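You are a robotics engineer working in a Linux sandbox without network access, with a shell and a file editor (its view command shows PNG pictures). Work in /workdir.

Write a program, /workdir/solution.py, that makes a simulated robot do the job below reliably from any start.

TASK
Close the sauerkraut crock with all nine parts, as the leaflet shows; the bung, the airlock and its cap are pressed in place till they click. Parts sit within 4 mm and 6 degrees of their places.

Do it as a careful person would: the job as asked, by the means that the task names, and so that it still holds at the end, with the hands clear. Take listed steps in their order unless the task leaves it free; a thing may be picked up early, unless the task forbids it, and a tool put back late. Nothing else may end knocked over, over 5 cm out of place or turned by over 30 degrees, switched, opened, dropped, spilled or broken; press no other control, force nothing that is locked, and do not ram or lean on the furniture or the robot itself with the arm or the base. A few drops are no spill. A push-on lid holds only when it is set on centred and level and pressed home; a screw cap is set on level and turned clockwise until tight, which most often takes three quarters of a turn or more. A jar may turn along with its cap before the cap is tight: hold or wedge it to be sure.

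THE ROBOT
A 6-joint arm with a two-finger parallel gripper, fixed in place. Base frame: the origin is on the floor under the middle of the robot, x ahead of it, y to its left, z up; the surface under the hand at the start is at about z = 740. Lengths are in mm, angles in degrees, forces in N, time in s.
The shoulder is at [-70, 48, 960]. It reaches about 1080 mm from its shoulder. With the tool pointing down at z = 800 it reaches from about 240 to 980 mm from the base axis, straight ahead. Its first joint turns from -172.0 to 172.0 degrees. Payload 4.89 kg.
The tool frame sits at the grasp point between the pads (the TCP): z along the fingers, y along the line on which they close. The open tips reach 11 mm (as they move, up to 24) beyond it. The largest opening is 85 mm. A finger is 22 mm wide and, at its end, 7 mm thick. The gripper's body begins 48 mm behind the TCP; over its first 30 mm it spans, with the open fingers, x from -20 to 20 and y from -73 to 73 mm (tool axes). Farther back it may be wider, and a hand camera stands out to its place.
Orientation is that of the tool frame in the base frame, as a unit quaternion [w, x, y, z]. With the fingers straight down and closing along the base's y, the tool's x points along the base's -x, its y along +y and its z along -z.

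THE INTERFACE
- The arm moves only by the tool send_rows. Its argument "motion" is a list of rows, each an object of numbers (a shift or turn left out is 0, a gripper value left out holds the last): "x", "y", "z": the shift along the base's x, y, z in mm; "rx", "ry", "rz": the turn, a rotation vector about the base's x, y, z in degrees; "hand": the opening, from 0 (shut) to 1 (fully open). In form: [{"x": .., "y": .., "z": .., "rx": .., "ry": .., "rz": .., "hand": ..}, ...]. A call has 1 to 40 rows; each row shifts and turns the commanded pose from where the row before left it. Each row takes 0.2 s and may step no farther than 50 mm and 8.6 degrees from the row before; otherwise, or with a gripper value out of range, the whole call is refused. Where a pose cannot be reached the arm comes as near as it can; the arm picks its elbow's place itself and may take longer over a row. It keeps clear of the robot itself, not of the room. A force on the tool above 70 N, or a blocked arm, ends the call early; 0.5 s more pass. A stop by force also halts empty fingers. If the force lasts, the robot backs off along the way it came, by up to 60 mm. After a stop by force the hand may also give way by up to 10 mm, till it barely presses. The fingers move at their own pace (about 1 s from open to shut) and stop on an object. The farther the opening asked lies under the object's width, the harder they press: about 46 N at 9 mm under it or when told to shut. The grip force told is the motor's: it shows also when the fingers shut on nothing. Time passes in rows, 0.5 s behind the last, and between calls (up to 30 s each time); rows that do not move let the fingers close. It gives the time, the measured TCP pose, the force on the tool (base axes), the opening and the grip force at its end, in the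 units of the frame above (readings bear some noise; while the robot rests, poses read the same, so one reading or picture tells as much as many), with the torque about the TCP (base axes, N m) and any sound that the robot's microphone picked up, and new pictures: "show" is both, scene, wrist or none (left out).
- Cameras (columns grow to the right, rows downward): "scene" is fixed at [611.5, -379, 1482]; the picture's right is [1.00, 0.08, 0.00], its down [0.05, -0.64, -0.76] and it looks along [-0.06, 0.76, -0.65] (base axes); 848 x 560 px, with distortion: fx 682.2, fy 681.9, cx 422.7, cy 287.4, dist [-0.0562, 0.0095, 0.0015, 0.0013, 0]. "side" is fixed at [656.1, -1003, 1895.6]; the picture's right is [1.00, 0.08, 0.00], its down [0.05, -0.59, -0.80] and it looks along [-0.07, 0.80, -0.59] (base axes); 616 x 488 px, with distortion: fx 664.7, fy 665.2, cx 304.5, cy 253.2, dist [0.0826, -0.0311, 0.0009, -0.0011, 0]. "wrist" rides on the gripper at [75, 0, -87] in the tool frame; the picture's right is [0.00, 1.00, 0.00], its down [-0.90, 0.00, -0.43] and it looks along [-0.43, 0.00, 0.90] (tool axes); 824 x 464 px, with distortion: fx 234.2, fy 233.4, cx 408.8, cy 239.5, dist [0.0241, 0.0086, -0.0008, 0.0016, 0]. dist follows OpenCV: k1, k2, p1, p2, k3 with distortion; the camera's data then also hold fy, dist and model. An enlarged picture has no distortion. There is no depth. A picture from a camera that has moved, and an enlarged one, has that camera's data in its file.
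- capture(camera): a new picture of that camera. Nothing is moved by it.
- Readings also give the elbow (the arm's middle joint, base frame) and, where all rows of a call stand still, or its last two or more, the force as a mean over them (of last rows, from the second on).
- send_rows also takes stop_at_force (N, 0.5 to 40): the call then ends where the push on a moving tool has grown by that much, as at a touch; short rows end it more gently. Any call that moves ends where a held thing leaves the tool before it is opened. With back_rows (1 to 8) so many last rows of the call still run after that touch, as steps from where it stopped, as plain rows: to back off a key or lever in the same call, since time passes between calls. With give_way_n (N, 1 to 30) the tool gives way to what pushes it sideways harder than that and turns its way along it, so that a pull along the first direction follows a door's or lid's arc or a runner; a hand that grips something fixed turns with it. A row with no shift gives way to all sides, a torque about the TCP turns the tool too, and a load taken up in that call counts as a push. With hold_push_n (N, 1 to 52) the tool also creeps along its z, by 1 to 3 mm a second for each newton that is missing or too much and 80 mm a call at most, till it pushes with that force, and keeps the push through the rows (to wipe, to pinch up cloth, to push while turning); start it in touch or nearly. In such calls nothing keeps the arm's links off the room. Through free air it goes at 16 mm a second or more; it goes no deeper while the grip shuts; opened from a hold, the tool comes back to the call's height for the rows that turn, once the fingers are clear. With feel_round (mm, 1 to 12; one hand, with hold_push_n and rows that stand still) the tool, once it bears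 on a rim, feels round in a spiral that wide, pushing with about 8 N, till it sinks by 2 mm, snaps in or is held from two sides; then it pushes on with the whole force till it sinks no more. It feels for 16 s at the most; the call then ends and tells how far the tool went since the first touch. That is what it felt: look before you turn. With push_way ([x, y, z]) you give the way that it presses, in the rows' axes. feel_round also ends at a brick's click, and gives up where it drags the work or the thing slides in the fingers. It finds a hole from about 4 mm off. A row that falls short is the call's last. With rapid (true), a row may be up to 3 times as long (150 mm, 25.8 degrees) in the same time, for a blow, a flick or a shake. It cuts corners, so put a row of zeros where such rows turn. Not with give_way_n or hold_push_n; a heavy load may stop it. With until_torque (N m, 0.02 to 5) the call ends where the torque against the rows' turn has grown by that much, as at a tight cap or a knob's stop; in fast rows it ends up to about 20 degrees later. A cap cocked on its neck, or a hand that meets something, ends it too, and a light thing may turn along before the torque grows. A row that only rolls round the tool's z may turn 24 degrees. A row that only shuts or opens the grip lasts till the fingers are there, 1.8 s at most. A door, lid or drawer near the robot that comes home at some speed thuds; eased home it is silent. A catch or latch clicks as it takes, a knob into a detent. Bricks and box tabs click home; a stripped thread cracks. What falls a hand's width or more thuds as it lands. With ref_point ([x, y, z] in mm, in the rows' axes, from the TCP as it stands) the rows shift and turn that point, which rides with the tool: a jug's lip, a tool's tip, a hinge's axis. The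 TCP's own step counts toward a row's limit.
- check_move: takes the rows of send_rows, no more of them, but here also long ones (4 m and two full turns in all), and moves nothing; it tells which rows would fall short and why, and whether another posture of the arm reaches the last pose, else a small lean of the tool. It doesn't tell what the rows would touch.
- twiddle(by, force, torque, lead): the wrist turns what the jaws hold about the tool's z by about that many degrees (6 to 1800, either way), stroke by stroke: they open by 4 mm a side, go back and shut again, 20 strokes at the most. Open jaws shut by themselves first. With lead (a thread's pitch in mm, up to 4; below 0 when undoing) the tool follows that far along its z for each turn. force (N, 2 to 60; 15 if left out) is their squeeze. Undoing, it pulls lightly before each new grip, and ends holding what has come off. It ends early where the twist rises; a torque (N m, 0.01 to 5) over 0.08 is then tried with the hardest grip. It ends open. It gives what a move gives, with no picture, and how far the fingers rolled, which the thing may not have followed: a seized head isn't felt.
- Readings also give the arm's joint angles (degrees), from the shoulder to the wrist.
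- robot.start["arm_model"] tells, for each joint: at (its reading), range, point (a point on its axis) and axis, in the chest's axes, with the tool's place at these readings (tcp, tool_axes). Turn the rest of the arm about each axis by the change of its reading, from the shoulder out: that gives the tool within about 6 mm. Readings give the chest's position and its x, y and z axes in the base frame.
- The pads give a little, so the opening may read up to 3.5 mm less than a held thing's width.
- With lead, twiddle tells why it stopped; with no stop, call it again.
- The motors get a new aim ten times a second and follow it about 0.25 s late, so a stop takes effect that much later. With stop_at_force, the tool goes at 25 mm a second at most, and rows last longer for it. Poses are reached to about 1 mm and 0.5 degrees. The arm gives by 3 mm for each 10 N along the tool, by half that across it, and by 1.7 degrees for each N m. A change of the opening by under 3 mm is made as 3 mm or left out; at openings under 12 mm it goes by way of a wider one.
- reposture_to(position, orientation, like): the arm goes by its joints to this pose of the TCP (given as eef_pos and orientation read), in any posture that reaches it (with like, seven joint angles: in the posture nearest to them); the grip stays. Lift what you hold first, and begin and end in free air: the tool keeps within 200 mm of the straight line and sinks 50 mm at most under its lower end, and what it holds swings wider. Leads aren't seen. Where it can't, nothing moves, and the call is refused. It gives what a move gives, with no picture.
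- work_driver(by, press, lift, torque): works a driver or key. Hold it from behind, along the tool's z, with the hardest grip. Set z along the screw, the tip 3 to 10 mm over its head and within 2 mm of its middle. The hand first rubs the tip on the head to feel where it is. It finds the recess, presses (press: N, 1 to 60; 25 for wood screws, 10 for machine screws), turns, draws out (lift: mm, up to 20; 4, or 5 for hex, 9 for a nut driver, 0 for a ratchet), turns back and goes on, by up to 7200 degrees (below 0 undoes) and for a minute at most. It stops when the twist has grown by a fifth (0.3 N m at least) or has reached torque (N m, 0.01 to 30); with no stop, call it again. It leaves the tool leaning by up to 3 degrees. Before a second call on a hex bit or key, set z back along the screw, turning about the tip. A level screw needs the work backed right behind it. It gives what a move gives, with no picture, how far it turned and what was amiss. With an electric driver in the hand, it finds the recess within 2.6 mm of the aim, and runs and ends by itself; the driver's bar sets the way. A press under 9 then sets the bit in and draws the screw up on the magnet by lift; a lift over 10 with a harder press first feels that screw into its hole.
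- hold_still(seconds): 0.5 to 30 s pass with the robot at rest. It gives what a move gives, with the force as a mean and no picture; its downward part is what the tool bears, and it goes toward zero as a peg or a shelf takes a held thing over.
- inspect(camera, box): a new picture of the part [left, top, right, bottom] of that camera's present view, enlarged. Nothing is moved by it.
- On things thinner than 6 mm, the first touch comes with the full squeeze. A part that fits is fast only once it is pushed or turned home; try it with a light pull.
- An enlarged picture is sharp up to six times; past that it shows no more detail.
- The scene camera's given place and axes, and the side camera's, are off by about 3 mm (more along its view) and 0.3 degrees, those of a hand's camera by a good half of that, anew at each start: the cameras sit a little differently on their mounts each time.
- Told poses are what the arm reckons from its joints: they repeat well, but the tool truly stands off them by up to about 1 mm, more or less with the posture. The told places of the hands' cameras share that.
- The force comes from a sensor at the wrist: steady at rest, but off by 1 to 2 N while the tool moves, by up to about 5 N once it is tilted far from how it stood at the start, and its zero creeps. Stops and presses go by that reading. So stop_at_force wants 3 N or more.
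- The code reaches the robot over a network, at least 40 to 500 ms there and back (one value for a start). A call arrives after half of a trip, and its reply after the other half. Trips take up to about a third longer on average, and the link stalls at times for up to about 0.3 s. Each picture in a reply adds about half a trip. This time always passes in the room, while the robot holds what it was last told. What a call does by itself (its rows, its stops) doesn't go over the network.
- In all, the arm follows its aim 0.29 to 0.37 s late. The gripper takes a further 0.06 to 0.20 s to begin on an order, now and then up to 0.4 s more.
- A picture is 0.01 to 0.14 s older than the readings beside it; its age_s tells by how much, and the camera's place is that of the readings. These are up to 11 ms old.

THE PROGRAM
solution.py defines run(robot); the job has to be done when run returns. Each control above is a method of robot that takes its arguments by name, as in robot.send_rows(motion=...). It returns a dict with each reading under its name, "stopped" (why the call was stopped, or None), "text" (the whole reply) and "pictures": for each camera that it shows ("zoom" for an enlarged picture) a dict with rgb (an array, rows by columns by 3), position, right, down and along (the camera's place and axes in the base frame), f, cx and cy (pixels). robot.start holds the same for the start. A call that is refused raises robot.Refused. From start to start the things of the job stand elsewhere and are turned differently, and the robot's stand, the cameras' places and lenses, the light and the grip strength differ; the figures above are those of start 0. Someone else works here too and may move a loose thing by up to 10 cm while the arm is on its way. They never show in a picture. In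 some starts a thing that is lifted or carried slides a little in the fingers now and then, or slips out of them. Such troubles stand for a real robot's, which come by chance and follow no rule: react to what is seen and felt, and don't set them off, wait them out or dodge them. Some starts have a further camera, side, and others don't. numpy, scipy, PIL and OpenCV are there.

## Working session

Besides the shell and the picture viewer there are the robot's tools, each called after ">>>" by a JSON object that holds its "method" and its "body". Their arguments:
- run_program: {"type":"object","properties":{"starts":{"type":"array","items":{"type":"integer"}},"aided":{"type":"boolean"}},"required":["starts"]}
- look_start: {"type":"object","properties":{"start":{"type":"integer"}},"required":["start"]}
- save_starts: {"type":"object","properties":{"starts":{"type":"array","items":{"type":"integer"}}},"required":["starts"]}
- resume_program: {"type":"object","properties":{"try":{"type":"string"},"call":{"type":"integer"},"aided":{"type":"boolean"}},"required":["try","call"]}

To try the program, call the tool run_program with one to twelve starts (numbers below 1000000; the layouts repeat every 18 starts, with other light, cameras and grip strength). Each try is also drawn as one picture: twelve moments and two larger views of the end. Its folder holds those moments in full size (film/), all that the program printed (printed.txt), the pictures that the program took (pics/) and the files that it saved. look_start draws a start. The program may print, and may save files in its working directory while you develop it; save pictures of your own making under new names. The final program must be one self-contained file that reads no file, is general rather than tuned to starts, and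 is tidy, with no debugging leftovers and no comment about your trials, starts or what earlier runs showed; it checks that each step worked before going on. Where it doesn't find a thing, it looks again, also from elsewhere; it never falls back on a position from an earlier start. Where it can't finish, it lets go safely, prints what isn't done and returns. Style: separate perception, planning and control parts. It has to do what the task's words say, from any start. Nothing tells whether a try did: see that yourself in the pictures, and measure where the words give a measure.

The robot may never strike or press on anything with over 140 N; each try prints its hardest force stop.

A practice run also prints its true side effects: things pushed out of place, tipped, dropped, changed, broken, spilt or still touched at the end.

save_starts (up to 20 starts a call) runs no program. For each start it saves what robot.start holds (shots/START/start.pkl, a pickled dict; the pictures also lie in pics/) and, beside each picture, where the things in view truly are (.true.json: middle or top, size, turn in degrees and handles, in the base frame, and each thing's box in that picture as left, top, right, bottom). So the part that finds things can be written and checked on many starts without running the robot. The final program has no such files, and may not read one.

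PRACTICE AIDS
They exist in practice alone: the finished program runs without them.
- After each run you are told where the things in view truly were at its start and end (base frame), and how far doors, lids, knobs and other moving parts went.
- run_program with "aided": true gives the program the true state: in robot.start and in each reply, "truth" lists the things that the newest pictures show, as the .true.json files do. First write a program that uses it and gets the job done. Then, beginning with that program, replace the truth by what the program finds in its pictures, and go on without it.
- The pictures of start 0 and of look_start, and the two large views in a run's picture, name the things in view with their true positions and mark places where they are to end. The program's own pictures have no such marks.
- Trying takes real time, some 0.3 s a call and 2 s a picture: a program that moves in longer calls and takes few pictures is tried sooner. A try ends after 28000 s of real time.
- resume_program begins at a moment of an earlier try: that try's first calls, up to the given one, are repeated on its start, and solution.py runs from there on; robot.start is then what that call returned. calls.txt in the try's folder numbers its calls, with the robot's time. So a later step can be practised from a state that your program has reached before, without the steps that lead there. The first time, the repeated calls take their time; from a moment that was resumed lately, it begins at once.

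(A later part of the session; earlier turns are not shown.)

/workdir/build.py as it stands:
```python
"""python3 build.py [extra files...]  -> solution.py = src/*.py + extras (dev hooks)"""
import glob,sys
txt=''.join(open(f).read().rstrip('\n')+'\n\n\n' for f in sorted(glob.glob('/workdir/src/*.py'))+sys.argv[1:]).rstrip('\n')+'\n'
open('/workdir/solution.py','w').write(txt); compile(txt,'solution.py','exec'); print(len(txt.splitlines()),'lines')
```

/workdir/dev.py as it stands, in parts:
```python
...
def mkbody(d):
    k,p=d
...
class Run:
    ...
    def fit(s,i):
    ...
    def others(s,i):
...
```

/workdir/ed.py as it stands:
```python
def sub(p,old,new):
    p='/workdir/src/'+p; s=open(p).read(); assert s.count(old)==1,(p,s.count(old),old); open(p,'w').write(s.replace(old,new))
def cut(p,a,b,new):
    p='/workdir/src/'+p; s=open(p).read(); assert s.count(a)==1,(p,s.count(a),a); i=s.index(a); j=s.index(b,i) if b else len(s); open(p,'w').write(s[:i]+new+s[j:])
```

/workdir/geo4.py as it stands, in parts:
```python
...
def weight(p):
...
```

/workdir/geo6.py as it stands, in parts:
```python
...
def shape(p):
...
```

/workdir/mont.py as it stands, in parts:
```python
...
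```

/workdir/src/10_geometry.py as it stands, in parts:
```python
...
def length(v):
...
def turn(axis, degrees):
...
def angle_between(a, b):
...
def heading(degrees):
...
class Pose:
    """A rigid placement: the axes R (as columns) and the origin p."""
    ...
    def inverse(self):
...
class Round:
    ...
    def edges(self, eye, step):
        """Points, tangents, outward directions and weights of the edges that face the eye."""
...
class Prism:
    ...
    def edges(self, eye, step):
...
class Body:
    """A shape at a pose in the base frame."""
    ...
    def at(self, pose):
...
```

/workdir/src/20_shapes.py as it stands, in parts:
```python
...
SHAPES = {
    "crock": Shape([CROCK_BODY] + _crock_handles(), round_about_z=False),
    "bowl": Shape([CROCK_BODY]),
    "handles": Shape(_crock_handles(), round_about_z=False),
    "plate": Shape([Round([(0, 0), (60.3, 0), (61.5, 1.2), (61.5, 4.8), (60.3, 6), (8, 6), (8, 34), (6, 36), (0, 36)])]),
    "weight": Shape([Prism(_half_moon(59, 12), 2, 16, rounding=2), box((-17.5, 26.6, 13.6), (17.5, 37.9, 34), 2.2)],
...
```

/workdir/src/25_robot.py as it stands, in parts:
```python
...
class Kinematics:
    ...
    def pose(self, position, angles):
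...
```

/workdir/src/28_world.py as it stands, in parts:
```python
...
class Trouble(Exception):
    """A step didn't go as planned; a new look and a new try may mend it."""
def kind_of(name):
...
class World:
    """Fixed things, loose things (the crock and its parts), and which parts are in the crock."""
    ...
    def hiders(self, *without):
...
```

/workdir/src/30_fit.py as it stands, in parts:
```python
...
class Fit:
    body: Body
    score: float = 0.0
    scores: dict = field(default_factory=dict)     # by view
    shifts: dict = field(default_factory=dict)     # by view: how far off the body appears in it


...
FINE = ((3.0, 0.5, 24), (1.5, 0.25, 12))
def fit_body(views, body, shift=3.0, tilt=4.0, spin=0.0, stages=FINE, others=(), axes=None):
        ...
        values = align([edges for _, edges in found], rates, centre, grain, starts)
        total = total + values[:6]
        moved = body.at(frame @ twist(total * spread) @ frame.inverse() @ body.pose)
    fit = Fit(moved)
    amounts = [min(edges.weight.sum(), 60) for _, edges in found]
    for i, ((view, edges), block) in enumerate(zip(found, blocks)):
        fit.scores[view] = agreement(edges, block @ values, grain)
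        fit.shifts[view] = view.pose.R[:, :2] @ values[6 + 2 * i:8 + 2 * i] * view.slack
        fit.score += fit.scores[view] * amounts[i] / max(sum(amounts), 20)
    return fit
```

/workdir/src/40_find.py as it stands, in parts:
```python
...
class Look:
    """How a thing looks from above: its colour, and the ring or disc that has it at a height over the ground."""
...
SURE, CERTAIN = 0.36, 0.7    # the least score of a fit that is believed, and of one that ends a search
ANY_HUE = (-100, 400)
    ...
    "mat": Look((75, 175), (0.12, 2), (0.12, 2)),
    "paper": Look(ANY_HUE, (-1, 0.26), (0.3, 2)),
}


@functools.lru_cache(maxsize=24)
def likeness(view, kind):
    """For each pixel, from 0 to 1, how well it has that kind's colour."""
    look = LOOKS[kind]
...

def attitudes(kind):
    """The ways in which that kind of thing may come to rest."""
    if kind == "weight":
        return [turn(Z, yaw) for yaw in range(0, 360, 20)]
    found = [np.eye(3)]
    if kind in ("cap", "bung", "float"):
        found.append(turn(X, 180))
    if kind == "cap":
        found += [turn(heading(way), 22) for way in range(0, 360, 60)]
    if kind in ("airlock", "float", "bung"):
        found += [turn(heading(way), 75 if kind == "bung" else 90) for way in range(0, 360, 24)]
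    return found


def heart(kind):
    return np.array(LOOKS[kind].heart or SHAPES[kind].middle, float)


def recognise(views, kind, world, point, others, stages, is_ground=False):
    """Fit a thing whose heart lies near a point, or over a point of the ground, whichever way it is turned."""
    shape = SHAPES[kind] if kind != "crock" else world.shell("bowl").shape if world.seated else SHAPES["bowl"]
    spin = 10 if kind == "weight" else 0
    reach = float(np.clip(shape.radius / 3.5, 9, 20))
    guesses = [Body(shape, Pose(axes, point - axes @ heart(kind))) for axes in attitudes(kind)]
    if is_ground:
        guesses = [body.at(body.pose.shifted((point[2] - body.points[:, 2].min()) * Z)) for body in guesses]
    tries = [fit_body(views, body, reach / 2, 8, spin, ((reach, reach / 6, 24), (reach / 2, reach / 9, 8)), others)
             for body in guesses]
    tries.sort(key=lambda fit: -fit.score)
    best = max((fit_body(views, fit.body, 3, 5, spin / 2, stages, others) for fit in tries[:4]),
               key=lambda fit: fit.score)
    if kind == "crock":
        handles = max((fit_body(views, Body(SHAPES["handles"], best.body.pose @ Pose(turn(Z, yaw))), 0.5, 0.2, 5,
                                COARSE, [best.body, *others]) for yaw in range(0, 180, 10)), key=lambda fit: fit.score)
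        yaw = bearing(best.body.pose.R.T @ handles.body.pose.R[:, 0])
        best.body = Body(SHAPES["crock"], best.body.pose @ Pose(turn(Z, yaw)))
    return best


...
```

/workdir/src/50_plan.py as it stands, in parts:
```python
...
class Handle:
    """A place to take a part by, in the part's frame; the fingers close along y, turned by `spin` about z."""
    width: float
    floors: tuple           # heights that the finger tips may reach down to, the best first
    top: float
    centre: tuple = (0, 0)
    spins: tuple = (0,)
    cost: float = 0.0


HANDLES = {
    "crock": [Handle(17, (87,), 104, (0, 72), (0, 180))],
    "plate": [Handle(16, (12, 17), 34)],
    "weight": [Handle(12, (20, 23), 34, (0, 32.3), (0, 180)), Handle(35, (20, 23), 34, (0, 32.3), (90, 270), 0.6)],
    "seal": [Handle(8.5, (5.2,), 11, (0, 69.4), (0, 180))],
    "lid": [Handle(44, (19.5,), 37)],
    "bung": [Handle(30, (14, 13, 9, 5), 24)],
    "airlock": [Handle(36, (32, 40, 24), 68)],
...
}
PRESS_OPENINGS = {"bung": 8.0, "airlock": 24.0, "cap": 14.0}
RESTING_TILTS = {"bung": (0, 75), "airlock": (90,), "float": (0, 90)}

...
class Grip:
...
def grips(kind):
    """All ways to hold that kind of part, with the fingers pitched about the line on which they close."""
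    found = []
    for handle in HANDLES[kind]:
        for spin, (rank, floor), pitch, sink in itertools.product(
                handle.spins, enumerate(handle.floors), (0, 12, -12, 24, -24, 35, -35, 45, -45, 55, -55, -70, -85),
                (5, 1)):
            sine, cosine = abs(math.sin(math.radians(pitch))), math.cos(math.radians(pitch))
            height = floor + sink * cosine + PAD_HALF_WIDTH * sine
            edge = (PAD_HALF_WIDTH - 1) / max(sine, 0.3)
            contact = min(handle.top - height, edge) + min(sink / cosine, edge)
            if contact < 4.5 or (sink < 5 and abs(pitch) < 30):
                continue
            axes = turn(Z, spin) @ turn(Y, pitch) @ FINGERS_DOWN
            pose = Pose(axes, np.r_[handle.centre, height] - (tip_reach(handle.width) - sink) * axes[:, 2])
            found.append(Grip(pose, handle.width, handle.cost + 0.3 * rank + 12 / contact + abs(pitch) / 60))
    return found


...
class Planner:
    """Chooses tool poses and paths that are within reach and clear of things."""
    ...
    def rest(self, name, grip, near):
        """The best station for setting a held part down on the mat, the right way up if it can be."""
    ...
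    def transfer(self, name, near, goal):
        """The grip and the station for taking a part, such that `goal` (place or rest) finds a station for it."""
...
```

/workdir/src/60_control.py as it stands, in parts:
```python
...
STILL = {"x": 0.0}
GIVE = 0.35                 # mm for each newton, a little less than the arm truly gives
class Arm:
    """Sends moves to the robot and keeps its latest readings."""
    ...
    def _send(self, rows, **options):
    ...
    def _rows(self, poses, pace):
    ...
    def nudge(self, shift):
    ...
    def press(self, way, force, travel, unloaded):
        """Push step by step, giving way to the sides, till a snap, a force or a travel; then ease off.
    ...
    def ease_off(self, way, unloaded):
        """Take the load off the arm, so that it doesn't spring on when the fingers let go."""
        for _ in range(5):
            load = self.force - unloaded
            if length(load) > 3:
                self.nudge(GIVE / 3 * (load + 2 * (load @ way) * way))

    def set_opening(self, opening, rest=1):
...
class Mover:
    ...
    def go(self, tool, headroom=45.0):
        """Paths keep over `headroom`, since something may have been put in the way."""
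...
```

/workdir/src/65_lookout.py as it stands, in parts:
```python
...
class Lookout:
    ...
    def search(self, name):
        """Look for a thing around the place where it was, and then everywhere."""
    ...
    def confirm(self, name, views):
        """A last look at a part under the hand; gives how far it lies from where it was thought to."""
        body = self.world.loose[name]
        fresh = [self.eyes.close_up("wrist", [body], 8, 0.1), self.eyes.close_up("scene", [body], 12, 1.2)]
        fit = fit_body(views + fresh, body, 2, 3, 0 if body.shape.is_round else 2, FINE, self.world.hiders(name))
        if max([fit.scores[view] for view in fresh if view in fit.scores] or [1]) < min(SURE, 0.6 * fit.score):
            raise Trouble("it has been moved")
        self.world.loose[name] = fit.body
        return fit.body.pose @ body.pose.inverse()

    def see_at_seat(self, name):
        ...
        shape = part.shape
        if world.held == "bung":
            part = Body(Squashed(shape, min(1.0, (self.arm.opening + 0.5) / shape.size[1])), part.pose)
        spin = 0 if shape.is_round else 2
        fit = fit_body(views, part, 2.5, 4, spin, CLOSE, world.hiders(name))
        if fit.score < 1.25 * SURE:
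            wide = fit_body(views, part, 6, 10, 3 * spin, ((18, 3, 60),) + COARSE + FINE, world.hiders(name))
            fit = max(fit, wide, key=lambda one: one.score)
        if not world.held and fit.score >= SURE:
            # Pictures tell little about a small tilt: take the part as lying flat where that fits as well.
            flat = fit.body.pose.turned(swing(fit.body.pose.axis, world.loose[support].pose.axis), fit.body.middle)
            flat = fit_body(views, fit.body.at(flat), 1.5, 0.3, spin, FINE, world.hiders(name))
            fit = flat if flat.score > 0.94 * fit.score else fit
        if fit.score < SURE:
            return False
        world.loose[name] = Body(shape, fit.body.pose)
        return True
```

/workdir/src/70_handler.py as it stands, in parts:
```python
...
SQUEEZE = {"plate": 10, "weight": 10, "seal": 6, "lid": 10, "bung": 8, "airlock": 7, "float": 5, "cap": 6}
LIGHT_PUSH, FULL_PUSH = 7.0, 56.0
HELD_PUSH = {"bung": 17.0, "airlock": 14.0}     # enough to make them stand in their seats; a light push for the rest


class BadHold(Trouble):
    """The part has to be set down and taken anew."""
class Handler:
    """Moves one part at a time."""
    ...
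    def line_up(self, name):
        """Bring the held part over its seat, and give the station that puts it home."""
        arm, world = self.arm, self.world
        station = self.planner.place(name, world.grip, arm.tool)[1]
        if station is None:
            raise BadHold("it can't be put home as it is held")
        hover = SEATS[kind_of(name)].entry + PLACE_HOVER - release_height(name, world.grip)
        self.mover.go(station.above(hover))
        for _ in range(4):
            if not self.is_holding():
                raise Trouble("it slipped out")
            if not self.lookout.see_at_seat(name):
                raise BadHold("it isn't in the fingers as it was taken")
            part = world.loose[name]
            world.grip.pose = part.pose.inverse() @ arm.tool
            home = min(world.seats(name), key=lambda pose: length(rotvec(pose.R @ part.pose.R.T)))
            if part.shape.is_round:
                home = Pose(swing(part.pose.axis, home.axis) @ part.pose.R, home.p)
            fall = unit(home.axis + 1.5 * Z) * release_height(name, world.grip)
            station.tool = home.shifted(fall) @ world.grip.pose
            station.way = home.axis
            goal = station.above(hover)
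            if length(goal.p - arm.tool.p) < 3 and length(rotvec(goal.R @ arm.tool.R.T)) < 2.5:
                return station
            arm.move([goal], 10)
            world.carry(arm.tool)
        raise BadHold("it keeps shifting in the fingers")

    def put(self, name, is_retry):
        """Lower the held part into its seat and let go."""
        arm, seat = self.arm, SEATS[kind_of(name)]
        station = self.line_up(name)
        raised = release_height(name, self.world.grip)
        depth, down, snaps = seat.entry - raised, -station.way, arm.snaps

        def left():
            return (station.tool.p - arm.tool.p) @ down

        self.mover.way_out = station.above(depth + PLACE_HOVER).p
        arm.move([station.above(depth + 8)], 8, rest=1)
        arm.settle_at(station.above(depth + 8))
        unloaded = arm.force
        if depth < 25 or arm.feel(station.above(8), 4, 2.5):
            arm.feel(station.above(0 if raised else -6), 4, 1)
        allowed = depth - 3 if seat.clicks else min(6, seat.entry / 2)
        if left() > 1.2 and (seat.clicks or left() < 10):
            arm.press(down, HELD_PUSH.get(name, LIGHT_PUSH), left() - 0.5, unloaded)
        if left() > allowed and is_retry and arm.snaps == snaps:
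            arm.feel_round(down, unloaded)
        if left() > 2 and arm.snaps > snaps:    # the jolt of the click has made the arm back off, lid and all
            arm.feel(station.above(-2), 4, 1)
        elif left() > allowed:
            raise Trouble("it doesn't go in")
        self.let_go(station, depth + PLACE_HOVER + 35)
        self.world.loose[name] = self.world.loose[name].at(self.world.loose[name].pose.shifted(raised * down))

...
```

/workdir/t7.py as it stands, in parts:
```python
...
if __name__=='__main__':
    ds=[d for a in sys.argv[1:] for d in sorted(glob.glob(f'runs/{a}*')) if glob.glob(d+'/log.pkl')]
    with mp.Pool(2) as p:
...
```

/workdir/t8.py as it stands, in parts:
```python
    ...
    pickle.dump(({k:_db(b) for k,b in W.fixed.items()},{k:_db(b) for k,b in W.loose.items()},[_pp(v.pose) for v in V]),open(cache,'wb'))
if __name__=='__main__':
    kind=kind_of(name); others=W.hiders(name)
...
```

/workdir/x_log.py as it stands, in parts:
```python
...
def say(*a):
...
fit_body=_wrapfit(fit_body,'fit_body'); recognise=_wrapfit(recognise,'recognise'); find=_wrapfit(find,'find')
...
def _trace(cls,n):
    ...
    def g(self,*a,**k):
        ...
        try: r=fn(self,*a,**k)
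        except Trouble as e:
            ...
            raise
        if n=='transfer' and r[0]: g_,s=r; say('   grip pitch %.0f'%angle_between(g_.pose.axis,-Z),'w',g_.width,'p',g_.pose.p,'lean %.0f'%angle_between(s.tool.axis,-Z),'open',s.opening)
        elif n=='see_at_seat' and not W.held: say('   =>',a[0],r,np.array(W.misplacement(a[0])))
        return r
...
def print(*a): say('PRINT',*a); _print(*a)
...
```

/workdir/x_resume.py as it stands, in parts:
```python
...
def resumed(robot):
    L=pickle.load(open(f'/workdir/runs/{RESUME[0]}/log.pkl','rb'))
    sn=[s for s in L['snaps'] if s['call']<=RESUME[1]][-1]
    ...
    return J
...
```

```bash
cd /workdir && export OMP_NUM_THREADS=1 && python3 - <<'E'
from ed import *
sub('60_control.py','''        """Take the load off the arm, so that it doesn't spring on when the fingers let go."""
        for _ in range(5):
            load = self.force - unloaded
            if length(load) > 3:
                self.nudge(GIVE / 3 * (load + 2 * (load @ way) * way))
''','''        """Take the load off, so that neither the arm nor a springy seat jumps when the fingers let go."""
        for _ in range(7):
            load = self.force - unloaded
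            is_pushing = load @ way < -0.8
            if is_pushing or length(load) > 3:
                self.nudge(GIVE / 3 * (load + 2 * (load @ way) * way) - 0.5 * is_pushing * way)
''')
sub('70_handler.py','''LIGHT_PUSH, FULL_PUSH = 7.0, 56.0
HELD_PUSH = {"bung": 17.0, "airlock": 14.0}     # enough to make them stand in their seats; a light push for the rest
''','''FULL_PUSH = 56.0
# How hard a part is pushed while it is held, and till how far short of home. The bung must get past a springy lip.
LIGHT_PUSH = (7.0, 0.5)
HELD_PUSHES = {"bung": (28.0, 5.8), "airlock": (14.0, 0.5)}
''')
sub('70_handler.py','''            arm.press(down, HELD_PUSH.get(name, LIGHT_PUSH), left() - 0.5, unloaded)
''','''            force, short = HELD_PUSHES.get(name, LIGHT_PUSH)
            arm.press(down, force, left() - short, unloaded)
        elif seat.clicks:
            arm.ease_off(down, unloaded)
''')
sub('30_fit.py','''    score: float = 0.0
''','''    score: float = 0.0
    evidence: float = 0.0                          # edge points that are found, less those that are missed
''')
sub('30_fit.py','''        fit.score += fit.scores[view] * amounts[i] / max(sum(amounts), 20)
''','''        fit.score += fit.scores[view] * amounts[i] / max(sum(amounts), 20)
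        fit.evidence += (fit.scores[view] - 0.4) * edges.weight.sum()
''')
E
cat > t13.py <<'E'
from dev import *
import multiprocessing as mp
def flip(b,k):
    h=heart(k); return b.at(b.pose@Pose(turn(X,180),h-turn(X,180)@h))
def one(d):
    r=Run(d); out=[]
    for i,f in enumerate(r.fits):
        k=f['out'][0]
        if k not in('airlock','float','bung','cap') or f['score']<0.36 or f['fn']=='find': continue
        sn=[s for s in r.L['snaps'] if s['nfit']<=i][-1]
        tag={'study':'S','confirm':'C','see_at_seat':'H' if sn['held']==k else None}.get(sn['fn'])
        if not tag or (tag=='H' and k=='bung'): continue
        V,a,kw,b=r.fit(i); o=r.others(i)
        A=fit_body(V,b,2,3,0,FINE,o); B=fit_body(V,flip(b,k),2,3,0,FINE,o)
        out.append((k,tag,'lie' if 50<b.tilt<130 else 'up',d[5:].replace('_start','/'),i,A.score,B.score,A.evidence,B.evidence))
    return out
if __name__=='__main__':
    ds=[d for a in sys.argv[1:] for d in sorted(glob.glob(f'runs/{a}*')) if glob.glob(d+'/log.pkl')]
    with mp.Pool(2) as p: R=sum(p.map(one,ds),[])
    R.sort(key=lambda x:(x[:3],x[7]-x[8]))
    for key,g in itertools.groupby(R,key=lambda x:x[:3]):
        g=list(g); print(key,len(g),'ev',' '.join('%.0f'%(x[7]-x[8]) for x in g)); print('     sc',' '.join('%.0f'%(100*(x[5]-x[6])) for x in g)); print('     worst',[(x[3],x[4]) for x in g[:3]])
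E
time python3 t13.py 015 017 018
```

```text
('airlock', 'C', 'lie') 22 ev -34 33 35 46 48 49 52 53 54 56 56 59 60 62 63 64 68 69 74 74 77 80
     sc -6 7 6 10 7 14 12 11 11 11 12 9 16 10 12 10 14 12 14 12 11 21
     worst [('018/36', 82), ('015/26', 75), ('015/18', 75)]
('airlock', 'C', 'up') 3 ev -111 98 103
     sc -21 21 14
     worst [('018/36', 95), ('015/25', 82), ('017/51', 80)]
('airlock', 'H', 'up') 25 ev -49 -48 -34 8 10 11 14 20 22 26 28 28 28 28 39 40 41 42 42 43 52 55 56 59 64
     sc -24 -24 -16 -1 1 1 -1 2 5 7 9 9 2 8 11 13 13 13 13 11 14 16 17 17 18
     worst [('018/36', 99), ('018/36', 98), ('018/36', 85)]
('airlock', 'S', 'lie') 22 ev -11 26 26 28 32 32 33 35 36 37 37 39 41 42 43 44 48 48 49 51 54 54
     sc 0 8 18 16 9 10 6 17 13 12 12 14 13 15 15 12 17 18 16 17 17 17
     worst [('018/36', 81), ('017/46', 79), ('018/41', 86)]
('airlock', 'S', 'up') 10 ev -86 -86 -85 -83 -69 -69 -57 51 59 65
     sc -33 -33 -33 -32 -27 -27 -19 13 16 21
     worst [('018/36', 160), ('018/36', 204), ('018/36', 138)]
('bung', 'C', 'lie') 5 ev 365 430 451 470 514
     sc 50 59 48 65 50
     worst [('015/20', 65), ('015/20', 68), ('017/45', 73)]
('bung', 'C', 'up') 22 ev 274 284 296 358 365 384 407 408 420 428 444 478 490 496 504 510 526 528 543 547 560 586
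     sc 49 44 39 44 43 48 51 50 52 39 41 44 47 45 46 48 50 49 50 52 51 55
     worst [('015/19', 63), ('015/21', 63), ('018/36', 69)]
('bung', 'S', 'lie') 5 ev 155 216 238 255 260
     sc 64 46 48 50 54
     worst [('018/38', 70), ('017/45', 72), ('015/20', 64)]
('bung', 'S', 'up') 23 ev 114 132 143 190 212 222 222 222 228 241 243 244 244 246 252 259 262 274 279 282 288 291 302
     sc 40 36 53 34 42 41 44 44 45 47 45 46 45 46 46 48 49 51 52 51 54 54 59
     worst [('018/36', 68), ('015/21', 62), ('015/19', 62)]
('cap', 'C', 'up') 21 ev 164 170 172 173 173 180 185 191 196 199 199 210 215 216 216 217 220 222 240 241 255
     sc 25 26 28 22 31 29 28 30 24 22 24 25 24 27 25 26 27 29 29 30 35
     worst [('015/23', 98), ('015/24', 90), ('015/20', 92)]
('cap', 'H', 'up') 21 ev 80 84 85 91 91 91 93 105 106 108 109 110 111 111 114 118 118 122 122 128 134
     sc 22 27 25 26 24 27 27 29 31 31 29 28 29 29 28 32 32 30 32 35 34
     worst [('018/37', 106), ('015/21', 92), ('015/24', 92)]
('cap', 'S', 'up') 21 ev 81 90 91 109 110 112 113 113 113 113 114 114 115 116 118 120 121 121 128 132 134
     sc 22 33 22 27 28 27 26 27 27 27 28 30 26 30 27 29 28 28 31 31 29
     worst [('017/46', 101), ('018/38', 105), ('017/50', 101)]
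('float', 'C', 'lie') 4 ev 34 42 46 76
     sc 2 8 9 12
     worst [('017/48', 96), ('017/51', 93), ('017/53', 101)]
('float', 'C', 'up') 17 ev 35 37 56 61 64 65 69 69 69 70 70 73 75 75 77 80 83
     sc 16 16 12 16 16 17 15 15 14 18 14 19 15 15 15 15 17
     worst [('015/21', 83), ('015/18', 85), ('017/46', 93)]
('float', 'H', 'up') 21 ev 10 23 25 26 27 28 31 32 32 35 36 37 38 39 39 40 41 42 42 45 48
     sc 8 12 10 12 15 12 14 21 16 17 15 15 19 16 16 17 17 18 18 19 19
     worst [('017/53', 104), ('018/39', 100), ('017/48', 99)]
('float', 'S', 'lie') 4 ev 13 21 27 39
     sc 2 5 8 13
     worst [('017/48', 95), ('017/51', 92), ('017/53', 100)]
('float', 'S', 'up') 17 ev 16 19 33 33 37 39 40 40 40 40 41 42 42 43 47 51 52
     sc 16 18 16 14 16 16 15 16 16 17 16 17 18 18 19 20 19
     worst [('015/21', 82), ('015/18', 84), ('018/38', 96)]
real	0m23.140s
user	0m43.901s
sys	0m0.667s
```

```bash
cd /workdir && export OMP_NUM_THREADS=1 && python3 - <<'E'
from ed import *
sub('40_find.py','''def recognise(views''','''def right_way_round(views, fit, kind, stages, others, margin=0.0):
    """A fit, or that of the same thing end for end if the pictures bear that out better."""
    if kind not in ("airlock", "float"):
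        return fit
    reverse = fit.body.at(fit.body.pose @ Pose(turn(X, 180), 2 * heart(kind)))
    reverse = fit_body(views, reverse, 2, 3, 0, stages, others)
    return reverse if reverse.evidence > fit.evidence + margin and reverse.score > SURE else fit


def recognise(views''')
sub('40_find.py','''        best.body = Body(SHAPES["crock"], best.body.pose @ Pose(turn(Z, yaw)))
    return best
''','''        best.body = Body(SHAPES["crock"], best.body.pose @ Pose(turn(Z, yaw)))
    return right_way_round(views, best, kind, stages, others)
''')
sub('65_lookout.py','''        self.world.loose[name] = fit.body
        return fit.body.pose''','''        if right_way_round(views + fresh, fit, kind_of(name), FINE, self.world.hiders(name), 5) is not fit:
            raise Trouble("it lies the other way round")
        self.world.loose[name] = fit.body
        return fit.body.pose''')
sub('65_lookout.py','''        if not world.held and fit.score >= SURE:
''','''        if world.held:
            fit = right_way_round(views, fit, kind_of(name), FINE, world.hiders(name), 15)
        elif fit.score >= SURE:
''')
sub('70_handler.py','''            if part.shape.is_round:
                home =''','''            if angle_between(part.pose.axis, home.axis) > 35:
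                raise BadHold("it sits askew in the fingers")
            if part.shape.is_round:
                home =''')
E
python3 - <<'E'
import glob,re
for d in sorted(glob.glob('/workdir/runs/01[45678]*')):
    try: L=open(d+'/log.txt').read().split('\n')
    except: continue
    for i,l in enumerate(L):
        if l.startswith('   #') and 'left the tool' in l:
            ph=[x for x in L[:i] if re.match(r'(take|put|set_down) ',x)][-1].split('[')[0]
            nxt=[x for x in L[i:] if 'recognise' in x and float(re.search(r'\] (\d\.\d\d)',x).group(1))>.4][:1]
            print(d[-11:],ph,re.search(r'rows.*?F',l).group(0)[:-1],re.search(r'in row \d+',l).group(0),'=>',nxt and nxt[0].split('mid')[1])
E
```

```text
015_start18 take weight 2  rows 5 [ 0.8  0.8 43. ]   -> [603.1 548.3 859.3]  in row 5 =>  [604.6 548.6 766.8] tilt 1.3 yaw -10.2 
015_start20 put bung  rows 22 [-269.1  426.1  130.8]   -> [554.6 330.  889.3]  in row 9 =>  [576.4 275.  764.4] tilt 64.2 yaw 14.3 
015_start23 take weight 2  rows 5 [ 0.5  0.2 42. ]   -> [397.2 857.  817.4]  in row 1 =>  [402.2 861.7 768.8] tilt 0.5 yaw -44.5 
015_start23 take weight 2  rows 5 [ 0.3 -0.7 42.6]   -> [396.7 855.9 857.7]  in row 4 =>  [401.8 862.2 768.4] tilt 0.1 yaw -45.3 
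015_start23 take weight 2  rows 4 [ 0.1 -0.  18. ]   -> [396.2 857.4 816.2]  in row 4 =>  [401.6 862.5 769.3] tilt 0.4 yaw -46.2 
015_start26 put weight 2  rows 22 [  77.3 -478.    66.2]   -> [441.5 707.  935.8]  in row 4 =>  [439.8 759.5 768.8] tilt 1.1 yaw -44.8 
016_start28 put plate  rows 15 [  58.8 -269.6   69.6]   -> [547.9 616.  919.3]  in row 8 =>  [534.5 686.9 770.2] tilt 0.1 yaw 0.0 
016_start28 take weight 1  rows 4 [ 0.  0. 18.]   -> [418.1 649.4 816.5]  in row 4 =>  [418.3 651.1 768.5] tilt 1.0 yaw -44.7 
016_start31 take bung  rows 5 [-0.3 -0.1 41.8]   -> [763.1  76.1 849. ]  in row 5 =>  [728.7  69.3 764.1] tilt 63.4 yaw 2.3 
017_start49 put bung  rows 21 [-240.5  377.4  107.1]   -> [599.4 332.8 956.3]  in row 13 =>  [672.1 298.7 767. ] tilt 90.1 yaw 59.8 
017_start53 take lid  rows 5 [ 0.4 -0.3 42.3]   -> [766.1 455.5 854. ]  in row 5 =>  [765.8 455.  769.4] tilt 0.2 yaw 0.0 
017_start53 put airlock  rows 5 [-0.  -0.7 10.9]   -> [488.4 558.4 976.9]  in row 5 =>  [814.2 220.1 749.7] tilt 91.1 yaw 43.0 
018_start40 take lid  rows 4 [ 0.3  0.2 18. ]   -> [761.9 340.8 812.3]  in row 4 =>  [761.5 340.5 770.2] tilt 0.2 yaw -0.0 
018_start41 take lid  rows 3 [ 2.4  2.1 17.7]   -> [872.3 450.7 814.3]  in row 3 =>  [872.4 452.  769.2] tilt 10.3 yaw -0.5 
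018_start41 take float  rows 5 [ 0.5 -0.4 41.9]   -> [668.9 192.  846.5]  in row 5 =>  [633.8 205.4 750.6] tilt 89.7 yaw 63.8 
018_start41 put cap  rows 23 [-87.3 363.4 178.5]   -> [582.6 256.6 968.8]  in row 11 =>  [584.6 217.4 744.7] tilt 0.6 yaw 0.5 
```

```bash
cd /workdir && export OMP_NUM_THREADS=1 && python3 - <<'E'
from ed import *
sub('50_plan.py','''    cost: float = 0.0


HANDLES''','''    cost: float = 0.0
    is_upended: bool = False    # for a part that lies on its head; heights then count from there


HANDLES''')
cut('50_plan.py','''    "bung": [Handle(30''','''PRESS_OPENINGS''','''    "bung": [Handle(30, (14, 13, 9, 5), 24), Handle(30, (2.5, 1.5), 12, cost=9, is_upended=True)],
    "airlock": [Handle(36, (32, 40, 24), 68), Handle(36, (18,), 48, cost=9, is_upended=True)],
    "float": [Handle(21, (22, 18, 14, 11), 34), Handle(21, (16, 10), 34, cost=9, is_upended=True)],
    "cap": [Handle(43, (2.5, 4.5, 1.5), 12), Handle(43, (2.5, 1.5), 12, cost=9, is_upended=True)],
}
''')
sub('50_plan.py','"float": (0, 90)}','"float": (0, 90), "cap": (0, 90)}')
sub('50_plan.py','''            found.append(Grip(pose, handle.width''','''            if handle.is_upended:
                pose = Pose(turn(X, 180), SHAPES[kind].height * Z) @ pose
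            found.append(Grip(pose, handle.width''')
cut('40_find.py','def attitudes(kind):','def heart(kind)','''def attitudes(kind, has_fallen):
    """The ways in which that kind of thing may come to rest."""
    tilts = RESTS.get(kind, (0,)) + (RESTS_AFTER_FALL.get(kind, ()) if has_fallen else ())
    found = []
    for tilt in tilts:
        ways = (0,) if tilt % 180 == 0 else range(0, 360, 24 if tilt > 60 else 60)
        yaws = range(0, 360, 30 if tilt else 20) if kind == "weight" else (0,)
        found += [turn(heading(way), tilt) @ turn(Z, yaw) for way in ways for yaw in yaws]
    return found


''')
sub('40_find.py','''    "paper": Look(ANY_HUE, (-1, 0.26), (0.3, 2)),
}
''','''    "paper": Look(ANY_HUE, (-1, 0.26), (0.3, 2)),
}
# The tilts at which things lie
RESTS = {"cap": (0, 22, 180), "bung": (0, 75, 180), "airlock": (0, 90), "float": (0, 90, 180)}
RESTS_AFTER_FALL = {"plate": (20, 40), "weight": (24,), "seal": (20, 40), "lid": (20, 40), "airlock": (180,),
                    "cap": (90, 158)}
''')
sub('40_find.py','''    guesses = [Body(shape, Pose(axes, point - axes @ heart(kind))) for axes in attitudes(kind)]
''','''    has_fallen = any(kind_of(name) == kind for name in world.handled)
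    guesses = [Body(shape, Pose(axes, point - axes @ heart(kind))) for axes in attitudes(kind, has_fallen)]
''')
E
cat > x_fault.py <<'E'
# ---- practice only: let go of each part once on its way ----
_RNG=np.random.default_rng(int(time.time()*1e6)%2**31); _DROPPED={}; _ARMED=[None]
_line_up=Handler.line_up
def _lu(self,name):
    if _DROPPED.get(name,0)<DROPS.get(name,1): _ARMED[0]=name
    try: return _line_up(self,name)
    finally: _ARMED[0]=None
Handler.line_up=_lu
_move=Arm.move
def _mv(self,poses,pace=45.0,rest=3):
    if _ARMED[0] and pace==45.0:
        name=_ARMED[0]; _ARMED[0]=None; _DROPPED[name]=_DROPPED.get(name,0)+1
        rows=[dict(r) for r in self._rows(poses,pace)]; k=int(len(rows)*_RNG.uniform(0.15,0.85))
        rows[k]['hand']=min(1,(self.opening+30)/85); self._send(rows[:k+3]+[STILL]*3); say('INJECT',name,k,len(rows))
        raise Trouble('let go')
    return _move(self,poses,pace,rest)
Arm.move=_mv
DROPS={'cap':2,'float':2,'bung':2}
def _print(*a):
    if 'let go' not in a[0] and 'looking again' not in a[0]: __import__('builtins').print(*a)
E
python3 - <<'E'
from dev import *
for k in ('cap','bung','float','airlock','weight','lid'): print(k,len(attitudes(k,False)),len(attitudes(k,True)),len(grips(k)))
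E
cat > t14.py <<'E'
# offline planning for upended parts
from dev import *
r=Run('017_start45')
for name in ('bung','airlock','float','cap'):
    sn=next(s for s in r.L['snaps'] if s['fn']=='fetch' and s['args']==[name])
    W=World(); W.fixed={k:mkbody(b) for k,b in sn['fixed'].items()}; W.loose={k:mkbody(b) for k,b in sn['loose'].items()}; W.seated=sn['seated']
    P=Planner(W,r.K,np.array([611,-379,1482.])); near=Pose(*sn['tool']); b=Body(SHAPES[name],Pose(turn(X,180),(730,330,752+SHAPES[name].height))); W.loose[name]=b
    for i in range(3):
        t=time.time(); g,s=P.transfer(name,near,P.place); t1=time.time()-t
        if g: print(name,'direct pitch %.0f'%angle_between(g.pose.axis,-Z),'%.0fs'%t1); break
        g,s=P.transfer(name,near,P.rest)
        if not g: print(name,'none'); break
        st=P.rest(name,g,s.tool)[1]; W.loose[name]=Body(SHAPES[name],st.tool@g.pose.inverse())
        print(name,'rest: lean %.0f %.0f tilt %.0f'%(angle_between(s.tool.axis,-Z),angle_between(st.tool.axis,-Z),W.loose[name].tilt),'%.0fs %.0fs'%(t1,time.time()-t))
E
python3 t14.py
```

```text
cap 8 38 66
bung 17 17 102
float 17 17 123
airlock 16 17 84
weight 18 90 148
lid 1 13 21
bung rest: lean 55 50 tilt 75 2s 9s
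bung direct pitch 45 1s
airlock rest: lean 35 55 tilt 90 1s 4s
airlock direct pitch 55 1s
float rest: lean 35 55 tilt 90 3s 8s
float direct pitch 70 1s
cap rest: lean 35 55 tilt 90 3s 6s
cap direct pitch 55 1s
```

```bash
cd /workdir; python3 build.py x_log.py x_fault.py
```

```text
2257 lines
```

>>> {"method": "run_program", "body": {"starts": [36,44,42,52,47,50], "aided": true}}

```text
start 36: the program ran to its end; ended at 432 s after 222 calls; force stops 0; side effects: none; picture: runs/021_start36/film.png
truly, at the start (base frame, mm): sauerkraut crock middle [521.0, 354.0, 800.0], turned -143.0 degrees; press plate middle [515.0, 699.0, 770.0], turned -45.0 degrees; half-moon weight middle [603.0, 550.0, 769.0], turned -11.0 degrees; half-moon weight middle [391.0, 814.0, 769.0], turned 80.0 degrees; crock seal middle [348.0, 595.0, 757.0], turned -172.0 degrees; crock lid middle [948.0, 345.0, 770.0], turned -25.0 degrees; airlock float middle [658.0, 289.0, 769.0], turned -153.0 degrees; rubber bung middle [852.0, 128.0, 752.0], turned -116.0 degrees; airlock middle [702.0, 332.0, 770.0], turned 140.0 degrees; airlock cap middle [740.0, 153.0, 752.0], turned -73.0 degrees; green work board middle [615.0, 502.0, 754.0], turned -45.0 degrees
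truly, at the end (base frame, mm): sauerkraut crock middle [521.0, 354.0, 800.0], turned -143.0 degrees; press plate middle [520.0, 352.0, 821.0], turned 56.0 degrees; half-moon weight middle [603.0, 550.0, 769.0], turned -11.0 degrees; half-moon weight middle [426.0, 463.0, 762.0], turned 34.0 degrees; crock seal middle [348.0, 595.0, 757.0], turned -172.0 degrees; crock lid middle [948.0, 345.0, 770.0], turned -25.0 degrees; airlock float middle [658.0, 289.0, 769.0], turned -153.0 degrees; rubber bung middle [852.0, 128.0, 752.0], turned -116.0 degrees; airlock middle [701.0, 333.0, 770.0], turned 147.0 degrees; airlock cap middle [740.0, 153.0, 752.0], turned -73.0 degrees; green work board middle [615.0, 502.0, 754.0], turned -45.0 degrees
plate: it isn't where it was
plate: it isn't where it was
weight 1: the fingers didn't close on it as they should
weight 1: the fingers didn't close on it as they should
weight 1: the fingers didn't close on it as they should
weight 1: the fingers didn't close on it as they should
weight 1: the fingers didn't close on it as they should
weight 1: the fingers didn't close on it as they should
weight 1: the fingers didn't close on it as they should
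Stopping: gave up on the weight 1.
Not done: weight 1, weight 2, seal, lid, bung, airlock, float, cap.

start 44: the program ran to its end; ended at 262 s after 141 calls; force stops 0; side effects: none; picture: runs/021_start44/film.png
truly, at the start (base frame, mm): sauerkraut crock middle [505.0, 315.0, 802.0], turned 35.0 degrees; press plate middle [515.0, 628.0, 770.0], turned -45.0 degrees; half-moon weight middle [357.0, 419.0, 762.0], turned 28.0 degrees; half-moon weight middle [437.0, 755.0, 769.0], turned -45.0 degrees; crock seal middle [343.0, 640.0, 757.0], turned -45.0 degrees; crock lid middle [846.0, 357.0, 770.0], turned -16.0 degrees; airlock float middle [898.0, 101.0, 757.0], turned -44.0 degrees; rubber bung middle [681.0, 223.0, 764.0], turned -18.0 degrees; airlock middle [867.0, 58.0, 758.0], turned -33.0 degrees; airlock cap middle [643.0, 78.0, 746.0], turned -170.0 degrees
truly, at the end (base frame, mm): sauerkraut crock middle [505.0, 315.0, 802.0], turned 35.0 degrees; press plate middle [502.0, 313.0, 822.0], turned -80.0 degrees; half-moon weight middle [515.0, 528.0, 769.0], turned 60.0 degrees; half-moon weight middle [437.0, 755.0, 769.0], turned -45.0 degrees; crock seal middle [343.0, 640.0, 757.0], turned -45.0 degrees; crock lid middle [846.0, 357.0, 770.0], turned -16.0 degrees; airlock float middle [898.0, 101.0, 757.0], turned -44.0 degrees; rubber bung middle [681.0, 223.0, 764.0], turned -18.0 degrees; airlock middle [867.0, 58.0, 758.0], turned -33.0 degrees; airlock cap middle [643.0, 78.0, 746.0], turned -170.0 degrees
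plate: stopped in row 5: the held thing left the tool; the commanded pose is now the measured one
plate: it has been moved
weight 1: no clear way for the arm
weight 1: no clear way for the arm
weight 1: no clear way for the arm
weight 1: no clear way for the arm
weight 1: no clear way for the arm
weight 1: no clear way for the arm
weight 1: no clear way for the arm
Stopping: gave up on the weight 1.
Not done: weight 1, weight 2, seal, lid, bung, airlock, float, cap.

start 42: the program ran to its end; ended at 310 s after 160 calls; force stops 0; side effects: crock weight is still touched; crock plate was dropped, not set down; crock weight was dropped, not set down; crock weight was dropped, not set down; picture: runs/021_start42/film.png
truly, at the start (base frame, mm): sauerkraut crock middle [558.0, 443.0, 804.0], turned -45.0 degrees; press plate middle [479.0, 663.0, 770.0], turned -45.0 degrees; half-moon weight middle [486.0, 282.0, 761.0], turned 98.0 degrees; half-moon weight middle [401.0, 791.0, 769.0], turned -45.0 degrees; crock seal middle [307.0, 675.0, 757.0], turned -45.0 degrees; crock lid middle [891.0, 379.0, 768.0], turned -54.0 degrees; airlock float middle [696.0, 311.0, 769.0], turned 86.0 degrees; rubber bung middle [651.0, 279.0, 764.0], turned -97.0 degrees; airlock middle [528.0, 209.0, 758.0], turned -5.0 degrees; airlock cap middle [675.0, 46.0, 746.0], turned -3.0 degrees; green work board middle [580.0, 467.0, 754.0], turned -45.0 degrees
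truly, at the end (base frame, mm): sauerkraut crock middle [558.0, 443.0, 804.0], turned -45.0 degrees; press plate middle [558.0, 444.0, 825.0], turned -64.0 degrees; half-moon weight middle [533.0, 418.0, 830.0], turned 136.0 degrees; half-moon weight middle [514.0, 591.0, 828.0], turned -43.0 degrees; crock seal middle [307.0, 675.0, 757.0], turned -45.0 degrees; crock lid middle [891.0, 379.0, 768.0], turned -54.0 degrees; airlock float middle [696.0, 311.0, 769.0], turned 86.0 degrees; rubber bung middle [651.0, 279.0, 764.0], turned -97.0 degrees; airlock middle [528.0, 209.0, 758.0], turned -5.0 degrees; airlock cap middle [675.0, 46.0, 746.0], turned -3.0 degrees; green work board middle [580.0, 467.0, 754.0], turned -45.0 degrees; crock leaflet middle [615.0, 771.0, 873.0], turned -45.0 degrees; checked towel middle [179.0, 845.0, 764.0], its own corners [[46.0, 833.0, 745.0], [157.0, 831.0, 741.0], [257.0, 934.0, 741.0], [280.0, 792.0, 742.0]], 16% lying open
weight 1: the fingers didn't close on it as they should
weight 2: no clear way for the arm
weight 2: no clear way for the arm
weight 2: no clear way for the arm
weight 2: no clear way for the arm
weight 2: no clear way for the arm
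weight 2: no clear way for the arm
weight 2: no clear way for the arm
Stopping: gave up on the weight 2.
The hand couldn't draw back: no clear way for the arm.
Not done: weight 2, seal, lid, bung, airlock, float, cap.

start 52: the program ran to its end; ended at 121 s after 54 calls; force stops 0; side effects: crock plate is still touched; picture: runs/021_start52/film.png
truly, at the start (base frame, mm): sauerkraut crock middle [483.0, 499.0, 804.0], turned -132.0 degrees; press plate middle [409.0, 663.0, 770.0], turned -45.0 degrees; half-moon weight middle [297.0, 430.0, 763.0], turned 78.0 degrees; half-moon weight middle [331.0, 791.0, 769.0], turned -45.0 degrees; crock seal middle [192.0, 614.0, 757.0], turned 91.0 degrees; crock lid middle [778.0, 416.0, 768.0], turned -108.0 degrees; airlock float middle [721.0, 128.0, 769.0], turned -147.0 degrees; rubber bung middle [514.0, 217.0, 752.0], turned 57.0 degrees; airlock middle [582.0, 70.0, 758.0], turned 77.0 degrees; airlock cap middle [681.0, 85.0, 755.0], turned 44.0 degrees; green work board middle [509.0, 467.0, 754.0], turned -45.0 degrees
truly, at the end (base frame, mm): sauerkraut crock middle [483.0, 499.0, 804.0], turned -132.0 degrees; press plate middle [424.0, 625.0, 830.0], turned -32.0 degrees; half-moon weight middle [297.0, 430.0, 763.0], turned 78.0 degrees; half-moon weight middle [331.0, 791.0, 769.0], turned -45.0 degrees; crock seal middle [192.0, 614.0, 757.0], turned 91.0 degrees; crock lid middle [778.0, 416.0, 768.0], turned -108.0 degrees; airlock float middle [721.0, 128.0, 769.0], turned -147.0 degrees; rubber bung middle [514.0, 217.0, 752.0], turned 57.0 degrees; airlock middle [582.0, 70.0, 758.0], turned 77.0 degrees; airlock cap middle [681.0, 85.0, 755.0], turned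 44.0 degrees; crock leaflet middle [544.0, 771.0, 873.0], turned -45.0 degrees; green work board middle [509.0, 467.0, 754.0], turned -45.0 degrees; checked towel middle [109.0, 845.0, 764.0], its own corners [[-25.0, 833.0, 745.0], [86.0, 831.0, 741.0], [187.0, 934.0, 741.0], [209.0, 792.0, 742.0]], 16% lying open
plate: no clear way for the arm
plate: no clear way for the arm
plate: no clear way for the arm
plate: no clear way for the arm
plate: no clear way for the arm
plate: no clear way for the arm
plate: no clear way for the arm
Stopping: gave up on the plate.
The hand couldn't draw back: no clear way for the arm.
Not done: plate, weight 1, weight 2, seal, lid, bung, airlock, float, cap.

start 47: the program ran to its end; ended at 650 s after 328 calls; force stops 0; side effects: none; picture: runs/021_start47/film.png
truly, at the start (base frame, mm): sauerkraut crock middle [410.0, 387.0, 804.0], turned -52.0 degrees; press plate middle [373.0, 699.0, 770.0], turned -45.0 degrees; half-moon weight middle [235.0, 511.0, 765.0], turned 76.0 degrees; half-moon weight middle [296.0, 826.0, 769.0], turned -45.0 degrees; crock seal middle [155.0, 665.0, 757.0], turned -33.0 degrees; crock lid middle [729.0, 475.0, 768.0], turned 110.0 degrees; airlock float middle [502.0, 214.0, 757.0], turned -174.0 degrees; rubber bung middle [588.0, 332.0, 764.0], turned -83.0 degrees; airlock middle [707.0, 231.0, 772.0], turned 131.0 degrees; airlock cap middle [680.0, 127.0, 758.0], turned 128.0 degrees
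truly, at the end (base frame, mm): sauerkraut crock middle [410.0, 387.0, 804.0], turned -52.0 degrees; press plate middle [412.0, 388.0, 825.0], turned -77.0 degrees; half-moon weight middle [381.0, 365.0, 830.0], turned 128.0 degrees; half-moon weight middle [439.0, 410.0, 830.0], turned -52.0 degrees; crock seal middle [349.0, 462.0, 817.0], turned -38.0 degrees; crock lid middle [729.0, 475.0, 768.0], turned 110.0 degrees; airlock float middle [502.0, 214.0, 757.0], turned -174.0 degrees; rubber bung middle [588.0, 332.0, 764.0], turned -83.0 degrees; airlock middle [707.0, 231.0, 771.0], turned 114.0 degrees; airlock cap middle [680.0, 127.0, 758.0], turned 128.0 degrees
seal: it isn't in sight
seal: it isn't where it was
seal: it isn't where it was
seal: it isn't in sight
seal: it isn't in sight
seal: it isn't in sight
seal: it isn't in sight
Stopping: gave up on the seal.
Not done: seal, lid, bung, airlock, float, cap.

start 50: the program ran to its end; ended at 893 s after 399 calls; force stops 0; side effects: none; picture: runs/021_start50/film.png
truly, at the start (base frame, mm): sauerkraut crock middle [599.0, 402.0, 804.0], turned -144.0 degrees; press plate middle [550.0, 734.0, 770.0], turned -45.0 degrees; half-moon weight middle [480.0, 582.0, 769.0], turned -176.0 degrees; half-moon weight middle [472.0, 861.0, 769.0], turned -45.0 degrees; crock seal middle [378.0, 746.0, 757.0], turned -45.0 degrees; crock lid middle [907.0, 477.0, 770.0], turned -105.0 degrees; airlock float middle [936.0, 201.0, 757.0], turned -152.0 degrees; rubber bung middle [801.0, 274.0, 764.0], turned 104.0 degrees; airlock middle [763.0, 157.0, 758.0], turned -92.0 degrees; airlock cap middle [833.0, 335.0, 758.0], turned 106.0 degrees
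truly, at the end (base frame, mm): sauerkraut crock middle [599.0, 402.0, 804.0], turned -144.0 degrees; press plate middle [599.0, 402.0, 825.0], turned -77.0 degrees; half-moon weight middle [620.0, 373.0, 830.0], turned -142.0 degrees; half-moon weight middle [577.0, 430.0, 830.0], turned 37.0 degrees; crock seal middle [599.0, 403.0, 857.0], turned -70.0 degrees; crock lid middle [599.0, 402.0, 874.0], turned -25.0 degrees; airlock float middle [936.0, 201.0, 757.0], turned -152.0 degrees; rubber bung middle [599.0, 402.0, 893.0], turned 35.0 degrees; airlock middle [510.0, 194.0, 758.0], turned -74.0 degrees; airlock cap middle [833.0, 335.0, 758.0], turned 106.0 degrees
weight 1: it has been moved
airlock: no clear way for the arm
airlock: no clear way for the arm
airlock: no clear way for the arm
airlock: no clear way for the arm
airlock: no clear way for the arm
airlock: no clear way for the arm
airlock: no clear way for the arm
Stopping: gave up on the airlock.
Not done: airlock, float, cap.
```

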